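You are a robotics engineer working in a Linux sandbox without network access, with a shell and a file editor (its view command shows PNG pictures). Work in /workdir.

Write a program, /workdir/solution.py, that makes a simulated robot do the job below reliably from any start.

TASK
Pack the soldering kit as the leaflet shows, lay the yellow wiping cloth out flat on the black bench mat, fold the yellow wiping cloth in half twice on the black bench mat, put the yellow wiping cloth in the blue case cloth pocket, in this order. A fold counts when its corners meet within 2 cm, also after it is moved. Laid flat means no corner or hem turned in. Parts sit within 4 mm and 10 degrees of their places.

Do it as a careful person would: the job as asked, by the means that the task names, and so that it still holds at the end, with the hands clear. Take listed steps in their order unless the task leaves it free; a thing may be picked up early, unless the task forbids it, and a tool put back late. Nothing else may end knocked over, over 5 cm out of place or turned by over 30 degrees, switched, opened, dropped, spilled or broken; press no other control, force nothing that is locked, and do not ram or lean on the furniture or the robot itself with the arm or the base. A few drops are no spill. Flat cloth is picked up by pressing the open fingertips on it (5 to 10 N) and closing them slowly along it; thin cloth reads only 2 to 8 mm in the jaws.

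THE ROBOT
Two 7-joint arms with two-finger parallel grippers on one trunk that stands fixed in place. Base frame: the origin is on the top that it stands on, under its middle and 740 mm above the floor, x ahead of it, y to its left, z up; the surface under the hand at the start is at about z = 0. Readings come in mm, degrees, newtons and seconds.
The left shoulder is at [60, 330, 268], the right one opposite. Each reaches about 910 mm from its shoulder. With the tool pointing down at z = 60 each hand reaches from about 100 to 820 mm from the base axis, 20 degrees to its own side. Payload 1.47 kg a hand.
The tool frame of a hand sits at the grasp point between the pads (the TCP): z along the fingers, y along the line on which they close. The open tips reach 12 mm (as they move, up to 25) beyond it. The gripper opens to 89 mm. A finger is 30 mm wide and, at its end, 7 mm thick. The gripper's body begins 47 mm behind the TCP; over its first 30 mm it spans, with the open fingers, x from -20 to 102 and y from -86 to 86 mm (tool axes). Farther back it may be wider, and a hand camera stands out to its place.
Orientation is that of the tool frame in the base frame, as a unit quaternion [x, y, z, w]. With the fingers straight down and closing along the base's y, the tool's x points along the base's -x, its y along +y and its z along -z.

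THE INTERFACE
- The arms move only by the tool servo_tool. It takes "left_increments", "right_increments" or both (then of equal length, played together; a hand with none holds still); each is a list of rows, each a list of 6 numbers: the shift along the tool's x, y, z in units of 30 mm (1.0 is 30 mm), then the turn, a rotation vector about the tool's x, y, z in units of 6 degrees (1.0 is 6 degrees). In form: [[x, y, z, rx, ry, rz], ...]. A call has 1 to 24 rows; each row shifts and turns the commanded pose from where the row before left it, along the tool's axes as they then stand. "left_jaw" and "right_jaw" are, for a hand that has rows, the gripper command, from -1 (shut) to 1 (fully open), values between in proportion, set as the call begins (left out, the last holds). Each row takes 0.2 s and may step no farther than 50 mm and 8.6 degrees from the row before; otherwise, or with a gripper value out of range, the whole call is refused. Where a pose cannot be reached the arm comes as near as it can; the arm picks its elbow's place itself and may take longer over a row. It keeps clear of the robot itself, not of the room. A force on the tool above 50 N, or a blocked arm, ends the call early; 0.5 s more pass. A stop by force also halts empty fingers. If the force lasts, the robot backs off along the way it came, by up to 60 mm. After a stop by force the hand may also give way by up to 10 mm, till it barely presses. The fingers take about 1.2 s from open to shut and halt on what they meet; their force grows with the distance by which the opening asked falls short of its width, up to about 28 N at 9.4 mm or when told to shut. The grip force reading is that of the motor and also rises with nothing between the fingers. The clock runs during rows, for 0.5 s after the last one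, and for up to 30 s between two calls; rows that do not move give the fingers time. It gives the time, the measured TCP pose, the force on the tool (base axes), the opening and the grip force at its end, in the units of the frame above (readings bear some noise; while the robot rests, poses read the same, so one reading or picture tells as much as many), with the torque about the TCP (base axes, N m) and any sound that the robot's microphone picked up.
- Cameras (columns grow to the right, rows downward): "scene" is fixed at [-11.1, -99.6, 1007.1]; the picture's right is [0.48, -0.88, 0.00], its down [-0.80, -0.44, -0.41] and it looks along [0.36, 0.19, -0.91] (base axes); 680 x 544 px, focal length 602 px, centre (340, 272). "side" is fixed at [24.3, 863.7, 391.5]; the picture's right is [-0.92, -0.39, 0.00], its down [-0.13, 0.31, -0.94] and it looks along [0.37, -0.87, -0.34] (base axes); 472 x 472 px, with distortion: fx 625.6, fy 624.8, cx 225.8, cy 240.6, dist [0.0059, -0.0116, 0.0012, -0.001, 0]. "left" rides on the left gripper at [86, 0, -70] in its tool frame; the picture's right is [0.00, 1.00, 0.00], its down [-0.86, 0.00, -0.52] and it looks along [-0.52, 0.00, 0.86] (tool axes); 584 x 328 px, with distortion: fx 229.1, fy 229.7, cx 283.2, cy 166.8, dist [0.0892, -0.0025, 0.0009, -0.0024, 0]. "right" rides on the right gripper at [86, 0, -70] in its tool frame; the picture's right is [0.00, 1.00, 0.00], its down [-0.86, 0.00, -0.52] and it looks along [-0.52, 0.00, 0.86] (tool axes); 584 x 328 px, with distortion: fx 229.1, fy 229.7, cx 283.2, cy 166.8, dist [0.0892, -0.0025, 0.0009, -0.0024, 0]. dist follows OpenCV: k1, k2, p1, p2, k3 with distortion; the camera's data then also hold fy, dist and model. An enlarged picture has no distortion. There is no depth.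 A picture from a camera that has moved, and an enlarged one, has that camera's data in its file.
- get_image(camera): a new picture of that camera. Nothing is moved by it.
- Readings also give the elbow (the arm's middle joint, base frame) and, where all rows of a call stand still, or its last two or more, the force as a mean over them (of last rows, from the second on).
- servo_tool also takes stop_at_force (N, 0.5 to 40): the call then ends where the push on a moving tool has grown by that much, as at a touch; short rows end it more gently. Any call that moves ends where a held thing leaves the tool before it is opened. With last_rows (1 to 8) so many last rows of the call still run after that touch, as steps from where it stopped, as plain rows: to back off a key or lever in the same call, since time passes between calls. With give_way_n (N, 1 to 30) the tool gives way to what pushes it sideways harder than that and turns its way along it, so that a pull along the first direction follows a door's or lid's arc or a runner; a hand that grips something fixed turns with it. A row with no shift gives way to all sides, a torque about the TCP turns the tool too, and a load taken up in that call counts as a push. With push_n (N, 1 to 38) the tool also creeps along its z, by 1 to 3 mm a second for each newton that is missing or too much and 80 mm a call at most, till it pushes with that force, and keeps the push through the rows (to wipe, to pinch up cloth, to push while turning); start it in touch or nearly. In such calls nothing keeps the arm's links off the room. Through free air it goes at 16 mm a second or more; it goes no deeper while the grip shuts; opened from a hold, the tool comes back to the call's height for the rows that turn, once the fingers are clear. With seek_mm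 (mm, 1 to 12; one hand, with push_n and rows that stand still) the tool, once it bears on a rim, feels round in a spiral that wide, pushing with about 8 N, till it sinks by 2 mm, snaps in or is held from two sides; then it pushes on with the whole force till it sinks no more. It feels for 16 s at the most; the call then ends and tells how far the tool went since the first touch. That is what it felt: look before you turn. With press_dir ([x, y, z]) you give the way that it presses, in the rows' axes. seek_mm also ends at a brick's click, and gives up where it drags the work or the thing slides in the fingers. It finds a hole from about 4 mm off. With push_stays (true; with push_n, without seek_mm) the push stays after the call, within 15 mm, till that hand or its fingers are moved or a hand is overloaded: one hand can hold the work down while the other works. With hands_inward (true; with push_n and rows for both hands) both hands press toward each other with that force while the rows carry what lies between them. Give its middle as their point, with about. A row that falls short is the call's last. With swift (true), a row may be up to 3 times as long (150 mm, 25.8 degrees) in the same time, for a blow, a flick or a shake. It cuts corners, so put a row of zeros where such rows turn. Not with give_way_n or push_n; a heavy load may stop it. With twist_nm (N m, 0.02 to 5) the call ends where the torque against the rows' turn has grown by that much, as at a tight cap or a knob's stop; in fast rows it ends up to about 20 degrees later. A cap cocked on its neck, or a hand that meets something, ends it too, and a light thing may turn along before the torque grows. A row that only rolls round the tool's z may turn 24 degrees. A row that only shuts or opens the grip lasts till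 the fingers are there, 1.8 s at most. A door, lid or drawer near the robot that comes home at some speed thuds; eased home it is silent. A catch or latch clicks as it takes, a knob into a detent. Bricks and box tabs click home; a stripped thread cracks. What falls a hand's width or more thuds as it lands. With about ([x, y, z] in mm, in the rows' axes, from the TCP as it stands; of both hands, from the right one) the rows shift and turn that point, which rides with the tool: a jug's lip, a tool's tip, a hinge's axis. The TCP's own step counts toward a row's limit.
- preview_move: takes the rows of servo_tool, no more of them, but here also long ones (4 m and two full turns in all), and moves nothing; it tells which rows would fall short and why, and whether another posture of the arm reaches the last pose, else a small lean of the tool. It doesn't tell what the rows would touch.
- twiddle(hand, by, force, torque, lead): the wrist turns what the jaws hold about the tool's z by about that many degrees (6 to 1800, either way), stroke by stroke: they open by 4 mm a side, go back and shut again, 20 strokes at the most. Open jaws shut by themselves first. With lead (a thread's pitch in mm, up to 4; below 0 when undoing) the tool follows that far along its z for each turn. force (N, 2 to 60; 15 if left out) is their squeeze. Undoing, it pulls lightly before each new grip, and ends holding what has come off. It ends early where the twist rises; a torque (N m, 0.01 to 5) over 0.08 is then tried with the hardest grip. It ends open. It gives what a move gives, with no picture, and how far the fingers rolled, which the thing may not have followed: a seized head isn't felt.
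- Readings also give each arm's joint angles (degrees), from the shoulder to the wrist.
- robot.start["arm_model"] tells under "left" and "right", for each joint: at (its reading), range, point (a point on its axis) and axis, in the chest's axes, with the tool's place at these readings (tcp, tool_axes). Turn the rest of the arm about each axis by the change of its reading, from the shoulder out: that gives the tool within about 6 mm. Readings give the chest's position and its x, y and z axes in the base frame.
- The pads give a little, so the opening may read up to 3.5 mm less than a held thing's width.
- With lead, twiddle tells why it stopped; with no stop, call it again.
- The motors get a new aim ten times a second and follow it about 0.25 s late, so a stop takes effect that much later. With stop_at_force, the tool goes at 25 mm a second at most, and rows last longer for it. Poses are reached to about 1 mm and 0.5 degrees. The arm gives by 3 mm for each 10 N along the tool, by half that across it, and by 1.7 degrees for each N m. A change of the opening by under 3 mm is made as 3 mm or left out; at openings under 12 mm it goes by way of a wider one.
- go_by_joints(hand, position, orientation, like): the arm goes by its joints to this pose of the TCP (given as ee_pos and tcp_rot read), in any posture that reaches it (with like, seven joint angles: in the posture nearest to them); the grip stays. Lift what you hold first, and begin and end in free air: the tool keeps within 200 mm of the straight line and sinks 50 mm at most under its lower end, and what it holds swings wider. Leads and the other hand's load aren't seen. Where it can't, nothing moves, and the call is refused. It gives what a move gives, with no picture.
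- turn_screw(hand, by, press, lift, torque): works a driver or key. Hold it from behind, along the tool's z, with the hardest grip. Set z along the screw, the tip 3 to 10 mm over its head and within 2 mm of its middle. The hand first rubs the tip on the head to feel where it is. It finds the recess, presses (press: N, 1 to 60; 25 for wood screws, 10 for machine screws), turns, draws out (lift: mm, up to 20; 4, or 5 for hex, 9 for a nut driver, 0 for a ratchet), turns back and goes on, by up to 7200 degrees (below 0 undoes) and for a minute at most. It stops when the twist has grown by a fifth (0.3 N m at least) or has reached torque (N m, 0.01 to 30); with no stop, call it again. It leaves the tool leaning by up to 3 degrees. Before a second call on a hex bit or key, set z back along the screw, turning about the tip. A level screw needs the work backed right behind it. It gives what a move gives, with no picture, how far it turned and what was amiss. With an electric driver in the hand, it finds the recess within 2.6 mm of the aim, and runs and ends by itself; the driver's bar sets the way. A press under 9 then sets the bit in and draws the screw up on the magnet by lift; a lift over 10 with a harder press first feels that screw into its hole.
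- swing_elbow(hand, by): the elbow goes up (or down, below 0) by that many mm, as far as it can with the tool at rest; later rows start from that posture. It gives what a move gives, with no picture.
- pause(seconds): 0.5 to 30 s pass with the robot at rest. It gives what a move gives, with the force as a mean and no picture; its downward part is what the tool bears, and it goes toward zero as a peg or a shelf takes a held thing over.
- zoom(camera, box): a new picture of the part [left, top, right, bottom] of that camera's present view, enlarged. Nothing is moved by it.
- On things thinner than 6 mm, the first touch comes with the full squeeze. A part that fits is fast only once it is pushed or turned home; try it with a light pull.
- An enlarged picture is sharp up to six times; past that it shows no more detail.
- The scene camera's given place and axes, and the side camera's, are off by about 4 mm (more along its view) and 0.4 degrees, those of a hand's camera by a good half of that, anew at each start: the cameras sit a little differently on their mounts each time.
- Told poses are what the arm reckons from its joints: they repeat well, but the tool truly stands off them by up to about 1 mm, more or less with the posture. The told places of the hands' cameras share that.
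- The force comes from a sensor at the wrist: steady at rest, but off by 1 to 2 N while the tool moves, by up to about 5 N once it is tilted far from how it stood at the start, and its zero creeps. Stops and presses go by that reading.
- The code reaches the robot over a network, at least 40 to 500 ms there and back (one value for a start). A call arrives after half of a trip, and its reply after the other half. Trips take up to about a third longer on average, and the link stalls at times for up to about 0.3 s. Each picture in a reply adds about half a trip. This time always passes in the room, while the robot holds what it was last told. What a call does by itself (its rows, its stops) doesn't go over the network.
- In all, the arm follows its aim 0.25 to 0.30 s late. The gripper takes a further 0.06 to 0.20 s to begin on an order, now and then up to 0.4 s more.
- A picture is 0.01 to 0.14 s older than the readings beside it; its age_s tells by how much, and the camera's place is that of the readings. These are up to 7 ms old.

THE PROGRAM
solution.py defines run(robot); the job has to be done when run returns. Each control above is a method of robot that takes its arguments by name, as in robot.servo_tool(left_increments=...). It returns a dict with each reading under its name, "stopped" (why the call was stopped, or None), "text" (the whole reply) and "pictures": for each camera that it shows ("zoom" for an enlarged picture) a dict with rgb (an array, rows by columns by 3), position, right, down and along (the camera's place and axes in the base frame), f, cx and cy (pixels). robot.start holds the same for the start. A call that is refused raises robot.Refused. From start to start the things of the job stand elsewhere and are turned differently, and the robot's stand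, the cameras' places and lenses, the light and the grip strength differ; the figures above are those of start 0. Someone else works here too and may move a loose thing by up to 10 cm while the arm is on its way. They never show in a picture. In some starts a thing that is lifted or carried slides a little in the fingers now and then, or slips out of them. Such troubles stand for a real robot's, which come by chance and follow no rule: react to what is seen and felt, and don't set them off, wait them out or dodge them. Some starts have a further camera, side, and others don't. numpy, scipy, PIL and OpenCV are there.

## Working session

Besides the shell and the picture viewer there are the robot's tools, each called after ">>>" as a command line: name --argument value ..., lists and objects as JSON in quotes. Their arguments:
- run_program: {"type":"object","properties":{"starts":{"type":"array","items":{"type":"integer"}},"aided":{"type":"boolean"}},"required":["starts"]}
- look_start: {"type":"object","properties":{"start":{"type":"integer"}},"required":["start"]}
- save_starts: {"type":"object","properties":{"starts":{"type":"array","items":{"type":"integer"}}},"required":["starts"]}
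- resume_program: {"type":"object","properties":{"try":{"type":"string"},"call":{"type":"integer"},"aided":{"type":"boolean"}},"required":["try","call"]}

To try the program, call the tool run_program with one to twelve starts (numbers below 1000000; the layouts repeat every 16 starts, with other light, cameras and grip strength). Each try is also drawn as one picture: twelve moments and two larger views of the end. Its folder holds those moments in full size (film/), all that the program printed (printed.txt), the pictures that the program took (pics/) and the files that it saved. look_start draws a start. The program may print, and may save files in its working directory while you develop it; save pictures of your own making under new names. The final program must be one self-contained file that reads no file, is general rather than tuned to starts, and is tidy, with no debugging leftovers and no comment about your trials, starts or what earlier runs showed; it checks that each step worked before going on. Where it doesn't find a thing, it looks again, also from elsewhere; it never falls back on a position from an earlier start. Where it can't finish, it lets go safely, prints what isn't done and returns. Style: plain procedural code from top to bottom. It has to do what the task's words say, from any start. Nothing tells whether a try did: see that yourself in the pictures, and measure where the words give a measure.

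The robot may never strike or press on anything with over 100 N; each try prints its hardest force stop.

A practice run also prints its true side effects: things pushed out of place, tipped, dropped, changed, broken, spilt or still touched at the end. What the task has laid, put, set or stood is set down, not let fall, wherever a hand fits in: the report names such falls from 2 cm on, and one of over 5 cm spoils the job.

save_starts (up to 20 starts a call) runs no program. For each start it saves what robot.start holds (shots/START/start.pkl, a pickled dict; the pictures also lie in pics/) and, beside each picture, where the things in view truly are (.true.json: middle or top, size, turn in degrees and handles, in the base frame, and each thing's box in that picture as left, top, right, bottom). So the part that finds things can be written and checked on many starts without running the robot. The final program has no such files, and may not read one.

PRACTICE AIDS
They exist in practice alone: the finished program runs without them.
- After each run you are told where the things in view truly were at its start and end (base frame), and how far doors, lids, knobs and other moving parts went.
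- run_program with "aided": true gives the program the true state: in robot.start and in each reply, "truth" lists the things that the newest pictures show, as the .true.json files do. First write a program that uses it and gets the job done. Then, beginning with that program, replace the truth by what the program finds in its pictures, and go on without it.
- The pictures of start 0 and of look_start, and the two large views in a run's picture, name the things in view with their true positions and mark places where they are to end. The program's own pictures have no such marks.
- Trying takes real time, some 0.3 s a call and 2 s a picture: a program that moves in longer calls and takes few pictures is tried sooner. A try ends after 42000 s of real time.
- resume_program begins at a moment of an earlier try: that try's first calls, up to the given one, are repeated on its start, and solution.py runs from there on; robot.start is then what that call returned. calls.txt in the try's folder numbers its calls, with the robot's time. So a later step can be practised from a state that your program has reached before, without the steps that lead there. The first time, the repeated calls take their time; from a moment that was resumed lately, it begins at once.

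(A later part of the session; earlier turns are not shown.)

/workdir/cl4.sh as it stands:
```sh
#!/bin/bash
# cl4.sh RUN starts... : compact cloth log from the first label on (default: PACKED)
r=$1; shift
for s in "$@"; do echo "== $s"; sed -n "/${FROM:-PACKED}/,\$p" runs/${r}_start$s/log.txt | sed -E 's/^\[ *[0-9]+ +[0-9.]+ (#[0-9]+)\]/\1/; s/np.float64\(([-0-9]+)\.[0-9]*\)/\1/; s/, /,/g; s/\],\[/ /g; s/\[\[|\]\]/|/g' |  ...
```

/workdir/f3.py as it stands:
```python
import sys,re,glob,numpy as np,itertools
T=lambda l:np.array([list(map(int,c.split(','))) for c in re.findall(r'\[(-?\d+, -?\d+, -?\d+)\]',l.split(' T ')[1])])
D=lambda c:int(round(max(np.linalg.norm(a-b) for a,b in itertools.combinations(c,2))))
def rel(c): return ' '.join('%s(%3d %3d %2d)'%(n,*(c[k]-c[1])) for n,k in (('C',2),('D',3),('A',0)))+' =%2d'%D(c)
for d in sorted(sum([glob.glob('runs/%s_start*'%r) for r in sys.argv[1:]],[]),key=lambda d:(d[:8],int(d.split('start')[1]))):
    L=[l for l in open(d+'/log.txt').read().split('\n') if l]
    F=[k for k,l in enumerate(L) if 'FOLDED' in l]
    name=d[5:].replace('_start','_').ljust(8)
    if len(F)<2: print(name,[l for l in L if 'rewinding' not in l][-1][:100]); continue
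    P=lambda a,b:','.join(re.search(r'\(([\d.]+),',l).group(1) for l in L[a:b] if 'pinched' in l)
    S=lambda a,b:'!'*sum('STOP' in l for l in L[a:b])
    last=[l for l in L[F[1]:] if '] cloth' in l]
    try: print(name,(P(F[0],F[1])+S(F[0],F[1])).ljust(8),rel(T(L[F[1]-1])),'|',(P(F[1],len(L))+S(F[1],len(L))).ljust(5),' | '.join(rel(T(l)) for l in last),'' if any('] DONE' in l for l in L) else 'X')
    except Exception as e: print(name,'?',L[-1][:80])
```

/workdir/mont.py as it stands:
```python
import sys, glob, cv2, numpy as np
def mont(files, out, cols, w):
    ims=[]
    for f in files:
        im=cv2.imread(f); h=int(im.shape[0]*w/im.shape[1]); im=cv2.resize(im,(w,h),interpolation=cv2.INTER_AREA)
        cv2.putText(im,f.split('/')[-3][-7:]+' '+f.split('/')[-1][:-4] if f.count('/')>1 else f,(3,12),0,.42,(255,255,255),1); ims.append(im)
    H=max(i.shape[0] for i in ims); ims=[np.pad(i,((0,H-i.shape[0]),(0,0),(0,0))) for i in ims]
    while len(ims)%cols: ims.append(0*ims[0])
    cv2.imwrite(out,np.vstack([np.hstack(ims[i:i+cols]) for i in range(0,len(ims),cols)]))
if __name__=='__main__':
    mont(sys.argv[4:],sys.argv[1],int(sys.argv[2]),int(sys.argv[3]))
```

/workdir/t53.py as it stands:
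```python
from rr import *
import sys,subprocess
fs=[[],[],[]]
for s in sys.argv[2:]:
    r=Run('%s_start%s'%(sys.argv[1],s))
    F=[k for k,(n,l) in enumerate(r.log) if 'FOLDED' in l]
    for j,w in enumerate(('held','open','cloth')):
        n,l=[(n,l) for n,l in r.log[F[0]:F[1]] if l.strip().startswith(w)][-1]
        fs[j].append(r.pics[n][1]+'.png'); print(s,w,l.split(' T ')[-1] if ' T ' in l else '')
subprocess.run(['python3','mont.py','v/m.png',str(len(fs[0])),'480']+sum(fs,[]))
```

View /workdir/v/m.png

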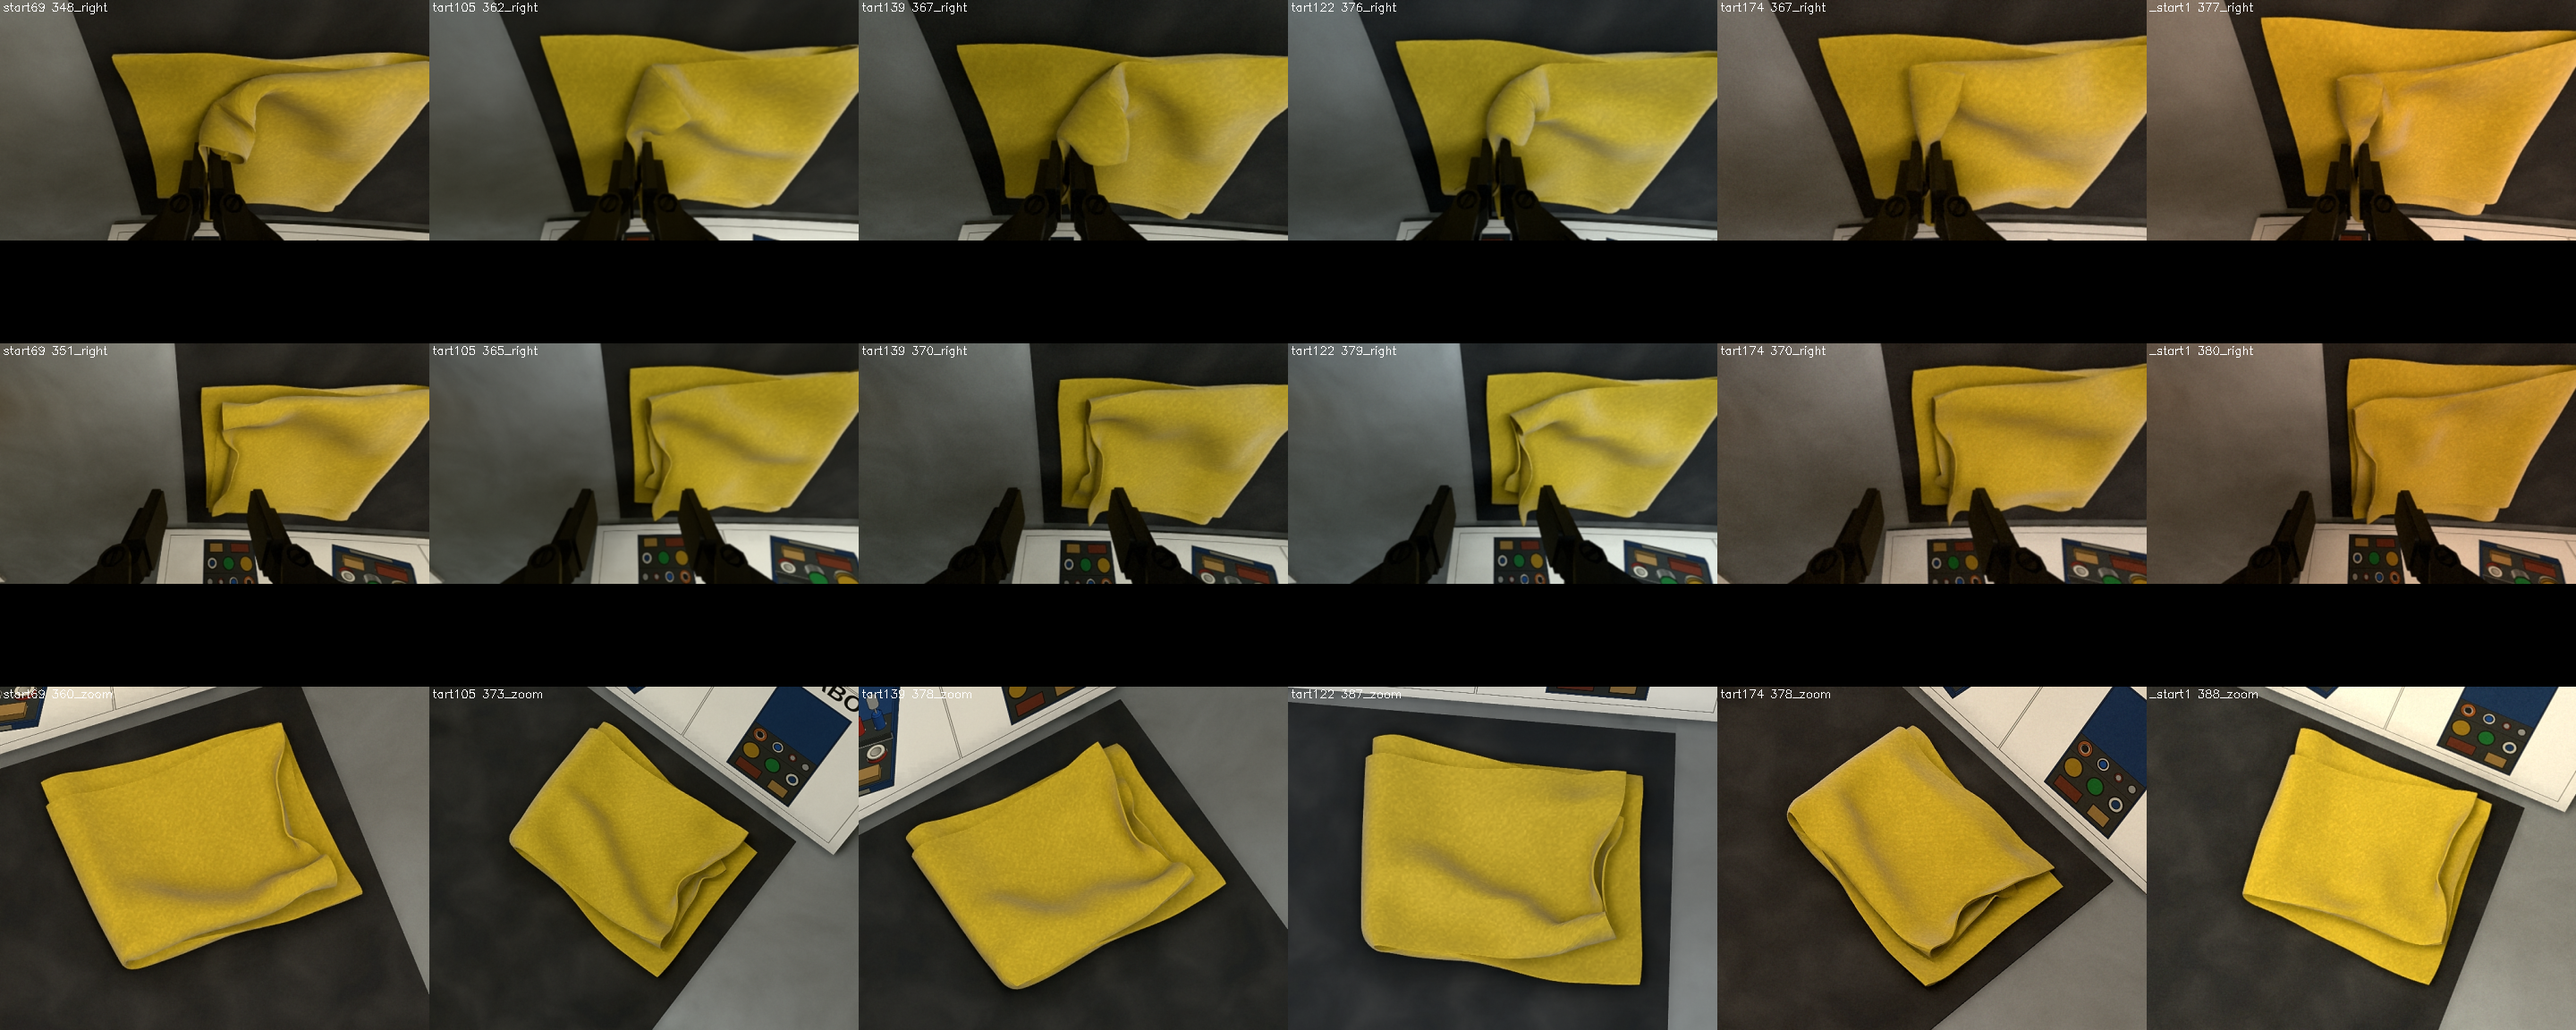

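```bash
cd /workdir && python3 f3.py 037 038 039 040 | cut -c1-170; sed -n '/^def hang_and_double/,/^def fold_and_stow/p' bak/src_038/g_cloth.py
```

```text
037_2    [1048 354.8 #171] NOT DONE the blue brush is not packed
037_10   3.2      C(  3 -14  6) D(  7 -31  1) A( -1 -29  2) =32 |        X
037_12   10.0     C( 85 -202 21) D( -1 -20 -5) A( -6 -14 -4) =220 | 8.0   C(-73 190  4) D(  5  14 -7) A( 22  15 -8) =204 
037_13   [ 897 298.4 #133] NOT DONE the red brush is not packed
037_16   3.2      C(  1 -17  5) D( 10 -32  2) A(  3 -30  3) =34 |        X
037_21   3.1      C(  1 -14  1) D( -4 -41 -3) A( -9 -37 -2) =41 |        X
037_24   [2213 659.0 #500] NOT DONE the cloth could not be spread
037_31   [1063 355.7 #158] NOT DONE the gel bottle is not packed
037_33   5.2      C( 16 -16 -8) D(  7  48 -23) A( -1  50 -21) =69 | 4.1   C( 11  16  0) D( -6  18  0) A(  9  19  0) =21 
037_35   [3111 731.8 #501] NOT DONE the cloth does not lie flat
037_43   5.5      C( 21  -6 -12) D( 15  72 -15) A( -7  62 -17) =78 | 3.5   C(  5  19  2) D(-13  37  0) A( 10  41  0) =42 
037_46   3.2      C( 19 -89 -19) D(  7  -3 -32) A(-11 -20 -31) =93 | 3.5   C( 34  41  0) D(-13  18  1) A(  9  35  1) =53 
038_66   4.0      C( -3 -14  7) D( 11  -7 -1) A( -2  -2 -1) =18 | 3.6   C(  0  13  2) D(-33 -10  6) A( 20   8 -3) =57 
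038_69   4.1      C(  3 -14  1) D( 37  -9 -9) A(  5   1 -10) =39 | 11.5  C( 15  19 -1) D( -4  -7 -5) A( 20  -1 -5) =32 
038_77   3.5      C( 21 -18 -3) D( 24  -7 -11) A(  9  -1 -8) =28 | 10.9  C( -8  21  3) D(-20  -7 -4) A(  8   0 -4) =31 
038_81   8.4,3.3,3.5 C( 19  -3  4) D(-10 318 -2) A(-13 327  0) =332 |        X
038_88   [3499 960.0 #688] NOT DONE the olive box is not packed
038_95   4.9      C(  4  -7  6) D( 11   1 -2) A(  8   9 -1) =18 | 3.6   C(  6  16 -4) D(-43 -19 -3) A(-23 -20 -8) =60 
038_100  3.1      C(  0 -13  3) D(  6  -8 -3) A( -1  -4 -2) =13 | 3.1   C(  2  10  2) D(-21 -20 -1) A( -8 -24  0) =38 
038_102  4.0      C(  7 -16  2) D( 14  -6 -4) A(  0  -8 -4) =18 | 8.0   C(116  69 -41) D( 64  17 -34) A( 12   4  7) =141 
038_107  3.1      C(  0 -15  3) D( 10  -3 -2) A(  2  -2 -1) =16 | 3.6   C(  6  16 -2) D( -6   0 -4) A(  6   1 -4) =20 
038_115  4.4      C(  1  -7  3) D(  5  -1 -4) A(  2   4 -2) =12 | 3.2   C(  3  10  4) D(-21 -15  0) A(-10 -18  2) =35 
038_119  3.1      C( 13   9  0) D(-13 -17  9) A( 10   6 -3) =38 | 9.2   C( 84  52 -46) D( 80  36 -46) A(-12 -33  5) =138 X
038_121  8.8,3.1  C(  3 -10  5) D(-11 -20  5) A( 10  -8 -1) =25 | 8.8   C( 85  40 -38) D( 64  18 -27) A(  3  -2 -1) =101 
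039_20   3.2      C( -2  -9  0) D(-22 -29 12) A(-34 -21  7) =41 | 11.3  C(  3  -1  1) D( -9  -2 13) A( -4  16 10) =20 X
040_8    4.8      C(  3  -8  1) D(  3  -5 15) A(  4  37 34) =56 | 4.0   C(  2  -4  1) D( 11  14 10) A( 17  13 12) =25 | C(  2  -4  1) D( 12  14 10) A( 18  13 12) =26 
040_22   [1094 425.5 #290] NOT DONE the cloth could not be spread
040_41   [3812 980.4 #535] NOT DONE the cloth does not lie flat
040_49   4.4      C(-13 -15  0) D(-26  11  6) A( -7  17 33) =46 | 3.6   C( -8 -10  1) D(-26  17  5) A(  1  30 33) =52 | C( -8 -10  0) D(-25  18  5) A(  4  18  4) =33 
040_68   8.3,9.5,5.3! C(  9  10  0) D( -9 -20  8) A( -8 -23 12) =39 | 3.6   C( 17  14  0) D(  6  -4  6) A(  8  -8 12) =27 | C( 18  13  0) D(  5  -5  7) A(  8  -9 12) =27 
040_90   3.2      C(  3  -5  1) D(  0  -4 13) A( -5  -4 13) =14 | 4.3!  C(  2  -3  1) D(  9  21  9) A( 11  24 10) =30 | C(  2  -3  1) D(  9  20  7) A( 14  24  8) =30 
040_99   3.6      C(  2  -9  1) D( -4  -8 20) A(-11  -5 13) =22 | 8.7   C(  0 -12  1) D( -1  -4 13) A( -4   3 12) =19 | C( -1 -12  1) D( -1  -4 12) A( -3   0 12) =16 
040_125  [ 993 396.3 #199] NOT DONE the red brush could not be set down again
040_139  [3559 854.5 #568] NOT DONE the cloth does not lie flat
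040_149  9.2,4.0  C( 16   2  0) D( 16 -16  9) A(  9  34 39) =59 | 3.2   C( 16  10  0) D( 23  -3  3) A( 19 -11  3) =23 | C( 16   9  0) D( 23  -3  4) A( 19 -12  4) =24 
040_175  3.3      C(  1  -6  1) D( -6  -7 20) A( -1  47 29) =60 | 3.6   C(  4  -2  0) D(  4   9 12) A( 12  23 11) =28 | C(  4  -1  0) D(  4   9 11) A( 12  23 10) =28 
040_183  3.2      C(-12 -18  0) D( -6   2 13) A(-14 -11 17) =25 | 11.6  C( -9 -16  0) D( -3  15 11) A(  2  13 16) =35 | C( -9 -11  3) D( -2  15 10) A(  2  12 13) =28 
def hang_and_double(job, rim, width):
    """Lifts the cloth by its midline till both halves hang, and lays it down from its hems on."""
    corners, places = corners_of(rim), {}
    for hand, corner in (('left', NEAR_LEFT), ('right', NEAR_RIGHT)):
        x = corners[corner, 0] + CLOTH_DEPTH / 2 - 2 - SIDE[hand] * 2.6 * V['phi']
        places[hand] = np.array([x, SIDE[hand] * ((SIDE[hand] * rim[np.abs(rim[:, 0] - x) < 12, 1]).max() - 19)])
    across = places['left'] - places['right']
    at = functools.partial(pair_at, job, np.linalg.norm(across) / 2 - 1)
    hang, x, y = (CLOTH_DEPTH - width) / 2, -50, -10
    if (pinch_face(job, places, {hand: yaw_along(across, 0) + INWARD[hand] for hand in HANDS}, width)
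            and sweep(job, [(8, at((places['left'][0] + places['right'][0]) / 2, 0, hang + 25)),
                            (4, at(x, y, hang + 25)), (2, at(x, y, hang + 20))])
            and sweep(job, [(2, at(x + 13, y, hang - 3)), (8, at(x + hang - 18, y, 35)), (4, at(x + hang + 22, y, 12))])):
        release(job, at(x + hang + 37, y, 11, width + 3), width + 3)
    else:
        let_cloth_go(job, HANDS)


def lies_behind(job, hand, place):
    """Whether the hand's camera still shows cloth at a place."""
    view = take(job, hand)
    patch = off_mat(job, place + lattice(range(-9, 10, 3), range(-4, 5, 2)), MAT_TOP + LAYER)
    share = sample(mask(view, 'yellow'), project(view, patch)).mean()
    log('  behind', float(share), truth_cloth(job))
    return share > .5


def holds_both(job, hand):
    """Whether a pinch is shut on two layers. A crease that lies across the jaws is first let slip into line."""
    for extra in (4, 8):
        if opening(job, hand) > 6:
            set_jaws(job, [hand], opening(job, hand) + extra)
            set_jaws(job, [hand], 0)
            log('  unjam', opening(job, hand), job['reading'][hand + '_grasp_force'], truth_cloth(job, 'right'))
    return 2.7 < opening(job, hand) < 6


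def turn_over(job, rim, width):
    """Takes the doubled cloth by its right end and carries that in an arc onto the left end."""
    (start, inward), (end, back) = middle_of(rim, NEAR_RIGHT, FAR_RIGHT), middle_of(rim, NEAR_LEFT, FAR_LEFT)
    yaws, way = (yaw_along(inward, 0), yaw_along(back, 0)), unit(end - start)

    def at(place, height, share=1, opened=0):
        return {'right': tips_at(job, 'right', place, height, np.interp(share, (0, 1), yaws), opened)}
    first, last = start + (width - 8) * inward, end + (width - 50 + V['short']) * back
    arc = [(1, at(first + (1 - math.cos(math.pi * share)) / 2 * (last - first),
                  17 + V['arc'] * abs(math.sin(math.pi * share)) ** 1.3, share)) for share in np.arange(1, 21) / 20]
    if (pinch_hems(job, {'right': (start, inward)}, {'right': 0}, 2, width) and holds_both(job, 'right')
            and not lies_behind(job, 'right', start + 14 * inward) and sweep(job, arc)
            and not log('  held', last, truth_cloth(job, 'right'))):
        opened = at(last + (width / 2 + 1) * way, 14, 1, width + 6)
        sweep(job, [(3, opened), (1, opened)], **jaws(opened, width + 6))
        log('  open', truth_cloth(job, 'right'))
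        wall = apply(np.linalg.inv(job['mat']) @ job['case'], (0, -CASE_HALF[1], 0))[1]
        wipe = min(V['wipe'], wall - last[1] - width - 20)
        sweep(job, [(6, at(last + (width / 2 + 1 + wipe) * way, V['wipez'], 1, width + 6))])
        log('  wiped', wipe, truth_cloth(job, 'right'))
        lift_off(job, ['right'])
    else:
        let_cloth_go(job, ['right'])


def fold(job, rim, act, widths, size):
    """Has the cloth folded in half, to about this size. Returns its new rim."""
    before = share_of(rim)
    for width in widths:
        act(job, rim, width)
        rim = look_at_cloth(job)
        if share_of(rim) < .8 * before:
            break
    sides = [side_length(rim, corner, (corner + 1) % 4) for corner in range(4)]
    log('FOLDED', np.array(sides))
    if share_of(rim) > .65 * before:
        raise Unfinished('the cloth is not folded')
    return rim


def pocket_frame(job):
    """The middle of the case's pocket, in the mat's frame."""
    return np.linalg.inv(job['mat']) @ job['case'] @ frame((np.mean(POCKET_X), 0, 0))


def draw_into_pocket(job, rim, width):
    """Lifts the folded cloth by its last fold, turns it round and draws it over the case's wall into the pocket."""
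    place, inward = middle_of(rim, NEAR_RIGHT, FAR_RIGHT)
    pocket = pocket_frame(job)

    def at(x, y, height, opened=0, yaw=180):
        return {'left': tips_at(job, 'left', apply(pocket, (x, y, 0))[:2], height, yaw + heading(pocket), opened)}
    x = apply(np.linalg.inv(pocket), np.r_[place, 0])[0]
    if (pinch_hems(job, {'left': (place, inward)}, {'left': 0}, 4, width)
            and sweep(job, [(8, at(x, -195, 130, 0, 0)), (4, at(x, -190, 175, 0, 0)), (24, at(-30, -190, 175))])
            and not log('  turned', truth_cloth(job, 'left'))
            and sweep(job, [(2, at(-30, -190, 150)), (7, at(-12, -100, 85)), (4, at(-4, -60, 72)), (7, at(0, 20, 62)),
                            (5, at(0, 62, 24))])):
        release(job, at(0, 66, 24, 50), 50)
    else:
        let_cloth_go(job, ['left'])


def stow(job, rim):
    for width in (48, 55, 45):
        draw_into_pocket(job, rim, width)
        rim = look_at_cloth(job)
        local = apply(np.linalg.inv(pocket_frame(job)), np.c_[rim, np.zeros(len(rim))])
        if (np.abs(local[:, :2]) < [np.ptp(POCKET_X) / 2 + 8, CASE_HALF[1] + 4]).all():
            return
        if not is_on_mat(rim):
            break
    raise Unfinished('the cloth is not in the pocket')


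def fold_and_stow(job):
```

```bash
cd /workdir && for s in 66 95 100 107 115; do FROM=PACKED W=200 ./cl4.sh 038 $s | grep -e == -e ' T ' | sed -E 's/cloth \|[^|]*\|/cloth/' | head -n 9; done; python3 t53.py 038 66 95 100 107 115 102 >/dev/null
```

```text
== 66
#280 cloth 0.625 T |-147,-149,3 -154,-328,1 119,-355,1 124,-120,4| 0.64
#292 cloth 0.630 T |-147,-149,3 -154,-328,1 119,-355,1 123,-114,4| 0.64
#304 cloth 0.690 T |-144,-151,3 -154,-327,1 120,-357,1 117,-68,4| 0.71
#317 cloth 0.759 T |-128,-153,3 -135,-318,1 140,-345,1 109,-10,4| 0.78
#337 cloth 0.972 T |-131,174,3 -145,-148,3 126,-169,3 128,164,4| 0.98
#351 cloth 0.980 T |-131,174,3 -144,-158,3 126,-169,3 128,164,4| 0.98
#371 cloth 0.509 T |-30,168,5 -37,-168,12 -32,-176,10 -21,160,3| 0.52
#379   behind 0.06 T |-34,164,5 -10,-155,49 -1,-159,32 -21,160,4| 0.46
== 95
#245 cloth 0.622 T |-147,-147,3 -154,-326,1 119,-353,1 124,-118,4| 0.64
#258 cloth 0.786 T |-120,-144,3 -133,-318,1 144,-340,1 115,-2,4| 0.81
#278 cloth 0.978 T |-139,171,4 -143,-151,3 126,-170,3 127,166,3| 0.99
#292 cloth 0.986 T |-144,161,6 -142,-175,3 126,-170,3 124,164,3| 1.0
#312 cloth 0.507 T |-32,168,7 -36,-168,11 -29,-176,9 -29,160,5| 0.52
#320   behind 0.0 T |-32,167,7 -22,-163,26 -8,-165,24 -29,160,5| 0.48
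#322   held [ 32.2 113.9] T |-32,168,5 -31,96,41 -20,85,24 -29,160,4| 0.27
#324   open T |-32,168,5 -40,159,6 -36,152,12 -29,160,4| 0.27
== 100
#461 cloth 0.615 T |-148,-149,3 -156,-328,1 118,-355,1 123,-121,4| 0.64
#473 cloth 0.793 T |-121,-144,3 -133,-320,1 143,-341,1 115,-4,4| 0.8
#491 cloth 0.976 T |-135,175,5 -144,-147,3 124,-169,3 126,166,4| 0.98
#506 cloth 0.986 T |-135,175,5 -143,-158,3 124,-169,3 126,166,4| 0.99
#526 cloth 0.511 T |-32,165,5 -30,-170,12 -26,-180,10 -28,156,4| 0.52
#534   behind 0.29 T |-35,160,6 -9,-163,46 2,-165,37 -28,156,4| 0.47
#536   held [ 33.3 110.5] T |-35,160,6 -18,84,43 -17,83,36 -28,156,4| 0.26
#538   open T |-35,160,4 -34,164,6 -34,151,9 -28,156,3| 0.27
== 107
#241 cloth 0.626 T |-147,-147,3 -154,-326,1 119,-353,1 124,-118,4| 0.64
#254 cloth 0.787 T |-122,-145,3 -134,-318,1 142,-340,1 115,-3,4| 0.81
#272 cloth 0.982 T |-139,173,3 -143,-148,3 127,-167,3 127,167,4| 0.99
#285 cloth 0.994 T |-144,163,3 -142,-172,3 128,-167,3 122,166,3| 1.0
#305 cloth 0.512 T |-30,167,6 -35,-168,12 -31,-176,10 -26,160,4| 0.51
#315   behind 0.08 T |-33,161,8 -12,-158,44 -5,-161,33 -26,160,5| 0.46
#317   held [ 32. 110.] T |-34,161,7 -22,87,42 -8,84,42 -26,160,5| 0.26
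#319   open T |-34,161,6 -36,163,7 -36,148,9 -26,160,4| 0.26
== 115
#338 cloth 0.623 T |-201,-146,1 -208,-328,1 65,-351,1 67,-117,3| 0.64
#349 cloth 0.775 T |-181,-150,3 -194,-319,1 82,-348,1 58,-11,4| 0.8
#367 cloth 0.982 T |-143,165,3 -141,-158,3 129,-169,3 124,165,3| 0.99
#381 cloth 0.983 T |-143,165,3 -141,-159,3 129,-169,3 124,165,3| 0.99
#395 cloth 0.985 T |-143,165,3 -141,-161,3 129,-169,3 124,165,3| 0.99
#409 cloth 0.985 T |-143,165,3 -140,-161,3 129,-169,3 124,165,3| 0.99
#423 cloth 0.990 T |-142,165,3 -140,-169,3 129,-169,3 124,165,3| 0.99
#443 cloth 0.513 T |-34,165,5 -34,-171,11 -29,-179,9 -32,158,4| 0.52
```

View /workdir/v/m.png

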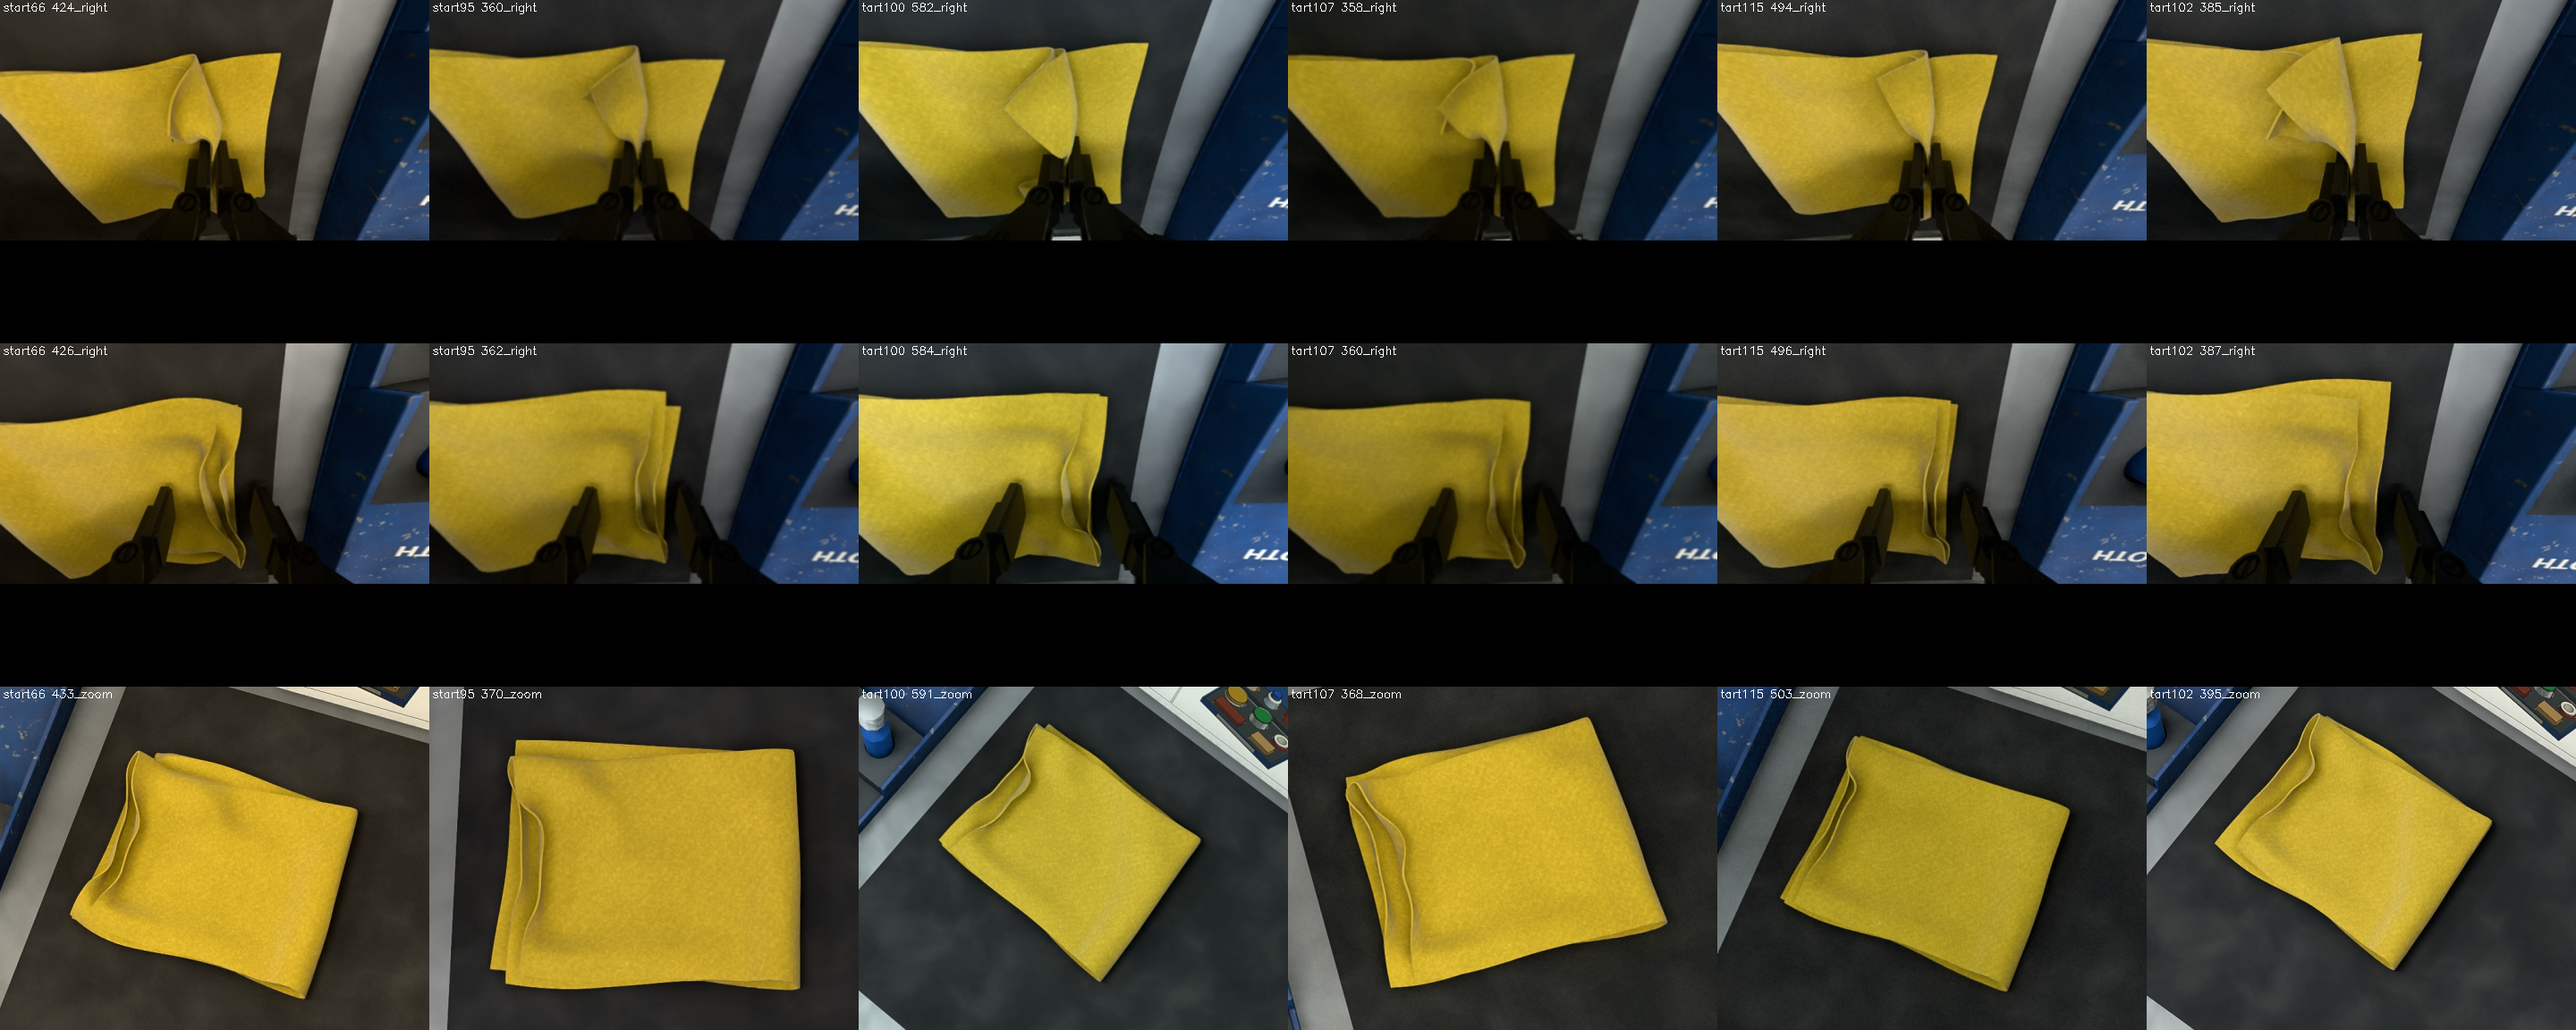

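```bash
cd /workdir && cat f1.py; python3 f1.py 035 037 038 040 2>&1 | cut -c1-160
```

```text
import sys,re,glob,pickle,numpy as np
T=lambda l:np.array([list(map(int,c.split(','))) for c in re.findall(r'\[(-?\d+, -?\d+, -?\d+)\]',l.split(' T ')[1])])
for d in sorted(sum([glob.glob('runs/%s_start*'%r) for r in sys.argv[1:]],[])):
    L=open(d+'/log.txt').read().split('\n')
    i=next((k for k,l in enumerate(L) if 'FOLDED' in l),None)
    if i is None: continue
    try:
        j=max(k for k in range(i) if 'pinched' in L[k]); k0=max(k for k in range(j) if '] cloth' in L[k])
        a,b=T(L[k0]),T(L[i-1]); v=np.array(eval(re.search(r'cloth (\[\[.*?\]\])',L[i-1]).group(1)))
    except Exception as e: print(d,'?'); continue
    n=int(re.search(r'#(\d+)',L[j]).group(1)); n0=int(re.search(r'#(\d+)',L[k0]).group(1))
    mat=pickle.load(open((d if '039' not in d else 'runs/035_start20')+'/job.pkl','rb'))['mat'][:2,3]
    S={int(l.split()[0][1:]):l for l in open(d+'/spy.txt')}
    m=next(k for k in range(n0,n) if 'push_n' in S[k] and 'jaw' in S[k].split('}')[0])
    g=lambda k,h,w:np.array(eval(re.search(h+'_'+w+r': ([^|]*)',S[k]).group(1)))
    o=''
    for h,c,e in (('left',0,3),('right',1,2)):
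        p=g(m,h,'ee_pos')[:2]-mat
        o+=' %s x%5.1f y%5.1f o0 %4.1f sh %4.1f/%2.0f f%4.1f %4.1f|'%(h[0],p[0]-a[c][0],abs(p[1]-(a[c][1]+a[e][1])/2),g(m-1,h,'opening'),g(m,h,'opening'),g(m,h,'grasp_force'),g(m-1,h,'force')[2],g(n,h,'opening'))
    print(d[5:].replace('_start','_').ljust(8),o,'AD',b[0]-b[3],'BC',b[1]-b[2],v[3][0]-v[0][0],v[2][0]-v[1][0],'STOP' if 'stopped' in S[m] else '')
035_0     l x137.4 y 17.3 o0 41.3 sh  2.9/ 4 f11.4  2.4| r x138.4 y 15.4 o0 41.9 sh  2.4/10 f10.8  2.4| AD [ -3  -2 -11] BC [-1  5 -1] 127 133 
035_14    l x140.4 y 20.8 o0 41.2 sh  2.4/28 f11.6  2.4| r x138.5 y 13.5 o0 41.2 sh  3.2/ 4 f11.7  2.4| AD [ 2  4 -2] BC [-3  2  0] 131 131 
035_15    l x138.3 y 22.1 o0 41.9 sh  2.4/12 f11.1  2.4| r x137.5 y 16.9 o0 41.9 sh  2.9/ 6 f11.0  2.4| AD [-2  2  0] BC [-4  0  0] 127 131 
035_17    l x136.2 y 19.6 o0 42.3 sh  2.9/11 f10.8  2.3| r x139.5 y 12.8 o0 41.2 sh  2.9/ 6 f 8.9  2.3| AD [-2  9 -1] BC [-1  5 -1] 133 135 
035_19    l x137.8 y 22.1 o0 38.5 sh  2.9/ 6 f 5.8  2.4| r x138.1 y 14.8 o0 41.1 sh  2.9/ 5 f 9.4  2.4| AD [-2  5  0] BC [-5  3  0] 129 133 
035_20    l x140.0 y 20.3 o0 41.5 sh  2.9/ 4 f 9.9  2.3| r x139.8 y 15.1 o0 41.5 sh  2.9/ 4 f10.8  2.3| AD [ 1 -1 -1] BC [-3  1  0] 117 131 
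035_27    l x136.7 y 22.3 o0 41.9 sh  3.2/ 5 f 9.6  2.3| r x137.2 y 16.2 o0 41.9 sh  2.3/13 f12.7  2.3| AD [ 1  4 -2] BC [-3  2  0] 131 131 
035_38    l x138.8 y 20.6 o0 41.2 sh  2.9/ 6 f10.8  2.5| r x137.0 y 14.4 o0 41.2 sh  2.5/12 f 9.4  2.5| AD [ 0  3 -2] BC [-4  1  0] 127 131 
035_39    l x139.6 y 23.2 o0 41.9 sh  2.5/ 9 f10.9  2.5| r x136.1 y 14.4 o0 41.5 sh  2.8/ 5 f11.2  2.5| AD [  2  -7 -16] BC [ 0  6 -2] 121 131 
035_40    l x139.7 y 18.4 o0 40.7 sh  2.8/ 6 f10.9  2.3| r x138.2 y 15.8 o0 41.2 sh  2.8/ 6 f10.4  2.3| AD [  1  -4 -15] BC [-2  6  0] 121 129 
035_5     l x138.1 y 22.5 o0 41.0 sh  2.9/ 8 f 9.6  2.5| r x140.6 y 15.2 o0 41.8 sh  2.5/12 f10.7  2.5| AD [ -3  -4 -17] BC [-5  3  0] 133 131 
037_10    l x141.3 y 19.9 o0 39.2 sh  2.8/ 5 f13.7  2.4| r x139.3 y 15.7 o0 41.6 sh  2.8/ 4 f 9.0  2.4| AD [-3  5  3] BC [-3  9  2] 133 137 
037_12    l x136.7 y 21.9 o0 41.5 sh  2.8/ 4 f11.5  2.5| r x136.8 y 14.9 o0 40.8 sh  2.8/ 2 f 9.0  2.5| AD [-5  6  2] BC [-2  6  1] 137 135 
037_16    l x137.1 y 20.3 o0 40.9 sh  2.9/10 f 8.6  2.3| r x136.4 y 13.3 o0 41.6 sh  2.9/ 6 f 9.1  2.3| AD [-4  7  2] BC [-4  6  2] 137 133 
037_21    l x138.9 y 22.4 o0 41.2 sh  2.7/ 6 f10.1  2.3| r x137.9 y 14.2 o0 41.6 sh  2.3/11 f10.0  2.3| AD [-3  8  2] BC [-8  8  0] 137 127 
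037_33    l x139.0 y 18.5 o0 51.2 sh  2.8/11 f 3.1  2.4| r x138.5 y 13.6 o0 42.0 sh  2.8/ 4 f 9.3  2.4| AD [-5  8  1] BC [-5  9  1] 133 135 
037_43    l x138.9 y 23.0 o0 41.2 sh  2.8/28 f 9.5  2.8| r x141.3 y 17.2 o0 42.0 sh  2.5/28 f12.3  2.5| AD [-20  -3   1] BC [-2 -1  2] 139 137 
037_46    l x140.6 y 23.8 o0 41.2 sh  2.9/ 4 f10.0  2.3| r x141.7 y 14.3 o0 41.5 sh  2.9/10 f 9.5  2.3| AD [-4  5  3] BC [-3  7  1] 135 133 
038_100   l x136.7 y 19.2 o0 41.5 sh  2.4/28 f12.8  2.4| r x139.2 y 15.6 o0 33.1 sh  2.9/ 6 f15.3  2.4| AD [-4  9  1] BC [-4 10  2] 135 135 
038_102   l x136.4 y 19.4 o0 42.4 sh  4.4/ 4 f11.6  2.8| r x141.0 y 14.5 o0 41.6 sh  2.8/ 4 f 9.3  2.4| AD [-5 11  1] BC [-6 11  2] 137 133 
038_107   l x134.4 y 23.5 o0 41.2 sh  3.1/ 4 f 9.5  2.3| r x138.8 y 13.3 o0 41.6 sh  2.7/ 3 f12.1  2.3| AD [-4  7  2] BC [-4  8  2] 133 135 
038_115   l x135.9 y 20.2 o0 41.6 sh  2.5/12 f10.4  2.5| r x144.2 y 15.4 o0 41.6 sh  2.9/ 7 f10.5  2.5| AD [-2  7  1] BC [-5  8  2] 137 137 
038_119   l x129.4 y 21.1 o0 41.5 sh  2.7/ 4 f13.0  2.4| r x137.9 y 13.9 o0 41.5 sh  2.4/28 f10.8  2.4| AD [ 21  23 -10] BC [-5 19  0] 123 135 STOP
038_121   l x129.0 y 17.2 o0 41.5 sh  2.9/ 7 f11.7  2.4| r x138.8 y 14.8 o0 41.5 sh  2.9/ 6 f11.2  2.4| AD [ 20  22 -10] BC [-6 20  0] 121 133 
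038_66    l x135.7 y 18.0 o0 41.6 sh  2.8/ 3 f12.3  2.4| r x134.5 y 14.1 o0 42.0 sh  2.4/22 f 9.6  2.4| AD [-9  8  2] BC [-5  8  2] 129 133 
038_69    l x138.4 y 22.2 o0 33.6 sh  4.8/ 4 f11.0  2.9| r x139.2 y 14.0 o0 42.5 sh  2.9/ 6 f10.7  2.9| AD [-30  11  -2] BC [-4  6  1] 137 135 
038_77    l x137.4 y 23.3 o0 42.1 sh  2.7/ 4 f11.0  2.3| r x137.2 y 15.5 o0 41.0 sh  2.3/28 f 9.3  2.3| AD [-14   5   3] BC [-24   6 -11] 135 137 
038_81    l x135.5 y 22.5 o0 41.6 sh  2.9/ 7 f10.0  2.4| r x139.1 y 13.9 o0 42.0 sh  2.9/ 4 f10.4  2.4| AD [-3  9  2] BC [-7  8  1] 135 133 
038_95    l x134.7 y 23.7 o0 41.9 sh  2.9/ 5 f12.0  2.3| r x139.6 y 14.7 o0 41.6 sh  3.2/ 4 f 8.5  2.3| AD [-3  8  2] BC [-7  8  2] 135 133 
040_149   l x135.3 y 16.3 o0 33.5 sh  2.8/ 7 f 9.8  2.4| r x136.4 y 16.1 o0 42.0 sh  3.2/10 f10.5  2.4| AD [-3 -3  0] BC [-14  -1   0] 127 133 
040_175   l x137.4 y 17.5 o0 41.9 sh  2.6/ 5 f12.5  2.3| r x138.4 y 14.0 o0 41.6 sh  2.3/28 f12.2  2.3| AD [ 0  5 -2] BC [ 1  9 -1] 131 133 
040_183   l x135.1 y 11.4 o0 46.0 sh  2.8/ 4 f12.7  2.4| r x136.9 y 18.3 o0 46.8 sh  2.8/ 5 f14.5  2.8| AD [-2 17 -2] BC [14 18  0] 127 127 
040_49    l x127.6 y 12.1 o0 45.2 sh  2.5/28 f12.7  2.5| r x126.1 y 19.3 o0 46.0 sh  9.7/26 f11.0  9.7| AD [-2 15 -2] BC [15 15  0] 125 139 
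040_68    l x139.8 y 16.4 o0 41.7 sh  2.7/ 4 f10.2  2.4| r x136.7 y 14.6 o0 41.7 sh  2.7/ 5 f10.3  2.4| AD [ 0  7 -3] BC [ 0  8 -1] 129 133 
040_8     l x135.0 y 14.1 o0 41.6 sh  2.5/28 f10.3  2.5| r x137.7 y 16.1 o0 41.2 sh  2.9/ 5 f10.3  2.5| AD [ 0  9 -2] BC [-1 11  0] 127 135 
040_90    l x138.5 y 17.2 o0 42.5 sh  2.5/12 f12.1  2.5| r x138.4 y 15.3 o0 41.8 sh  2.9/ 6 f 8.8  2.5| AD [ 3  8 -2] BC [-1  6 -1] 129 131 
040_99    l x138.7 y 13.7 o0 40.9 sh  2.8/ 5 f11.1  2.5| r x136.4 y 15.8 o0 41.7 sh  2.8/ 8 f10.4  2.5| AD [-1 10 -2] BC [-2 10 -1] 131 135 
```

```bash
cd /workdir && for s in 1 22 87 156 52 122 139; do echo "== $s $(grep -o "'insets': ([0-9, ]*)" runs/041_start$s/log.txt)"; ./cl4.sh 041 $s | sed '/FOLDED/,$d' | grep -e ' T ' -e drag -e corners -e OFF -e STOP| sed -E 's/cloth \|[^|]*\|/cloth/' ; done
```

```text
== 1 'insets': (18, 18)
#278 cloth 0.638 T |-152,-155,3 -159,-335,1 114,-361,1 119,-126,3| 0.64
#284   drag right (-8,115) None
#290 cloth 0.797 T |-128,-153,3 -142,-325,1 135,-352,1 110,-15,4| 0.8
#308 cloth 0.993 T |-126,170,3 -136,-149,3 134,-170,3 137,165,3| 0.99
#308   corners [90.  99.  94.6 90. ]
#326 cloth 0.524 T |130,169,3 117,-162,3 148,-164,3 128,170,4| 0.53
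== 22 'insets': (60, 18)
#317 cloth 0.636 T |-150,-147,3 -157,-326,1 116,-353,1 121,-118,4| 0.64
#323   drag right (-8,116) None
#329 cloth 0.790 T |-127,-146,3 -140,-318,1 136,-345,1 112,-7,4| 0.81
#347 cloth 0.984 T |-140,160,4 -136,-156,3 134,-169,3 138,163,3| 0.99
#347   corners [87.7 99.1 85.4 94.6]
#365 cloth 0.499 T |129,177,3 133,-156,3 134,-170,3 130,167,10| 0.53
== 87 'insets': (60, 18)
#266 cloth 0.633 T |-134,-158,3 -142,-338,1 131,-365,1 137,-132,3| 0.64
#272   drag right (-8,116) None
#278 cloth 0.828 T |-111,-154,3 -132,-336,1 143,-358,1 129,-21,4| 0.83
#296 cloth 0.995 T |-137,167,6 -138,-156,3 132,-170,3 140,159,3| 0.98
#296   corners [90.  99.1 94.6 96.9]
#314 cloth 0.510 T |130,170,3 122,-165,3 135,-170,3 131,167,4| 0.51
== 156 'insets': (60, 18)
#376 cloth 0.631 T |-148,-149,3 -156,-328,1 118,-355,1 123,-121,4| 0.64
#382   drag right (-8,116) None
#388 cloth 0.784 T |-124,-149,3 -134,-319,1 142,-343,1 113,-6,4| 0.78
#406 cloth 0.974 T |-134,161,7 -136,-157,3 134,-172,3 140,161,3| 0.98
#406   corners [87.7 99.  92.3 92.3]
#424 cloth 0.506 T |131,175,3 134,-160,3 136,-172,3 132,166,6| 0.52
== 52 'insets': (41, 41)
#349 cloth 0.635 T |-146,-147,3 -153,-326,1 120,-353,1 125,-118,4| 0.64
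#355   drag right (-8,116) None
#361 cloth 0.795 T |-122,-146,3 -135,-318,1 141,-343,1 116,-6,4| 0.82
#380 cloth 0.982 T |-137,166,6 -137,-155,3 137,-168,3 138,166,3| 0.96
#380   corners [90.  96.8 90.  87.7]
#396 cloth 0.922 T |-119,172,6 -117,-162,3 123,-173,3 127,164,3| 0.92
#414 cloth 0.500 T |134,173,3 117,-161,3 105,-174,3 105,162,5| 0.51
== 122 'insets': (41, 41)
#279 cloth 0.630 T |-148,-149,3 -155,-328,1 118,-355,1 123,-120,4| 0.64
#285   drag right (-8,116) None
#291 cloth 0.791 T |-123,-147,3 -137,-320,1 140,-345,1 114,-8,4| 0.81
#310 cloth 0.978 T |-138,165,4 -137,-156,3 137,-170,3 132,164,4| 0.97
#310   corners [90.  99.  87.7 83.1]
#328 cloth 0.505 T |131,176,3 132,-158,3 134,-172,3 133,164,7| 0.52
== 139 'insets': (18, 18)
#258   OFF None [ 280.7 -252.1  370.1    0.9    0.2    0. ] [ 277.3 -269.6  369.3    0.     0.     0. ]
#269 cloth 0.633 T |-148,-149,3 -155,-328,1 118,-355,1 123,-120,4| 0.64
#275   drag right (-8,116) None
#282 cloth 0.781 T |-127,-149,3 -138,-318,1 137,-348,1 113,-11,4| 0.8
#300 cloth 0.995 T |-134,166,5 -136,-155,3 132,-171,3 133,164,3| 1.0
#300   corners [90.  99.  83.3 99.1]
#318 cloth 0.511 T |129,178,3 134,-156,3 134,-170,3 129,167,7| 0.52
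```

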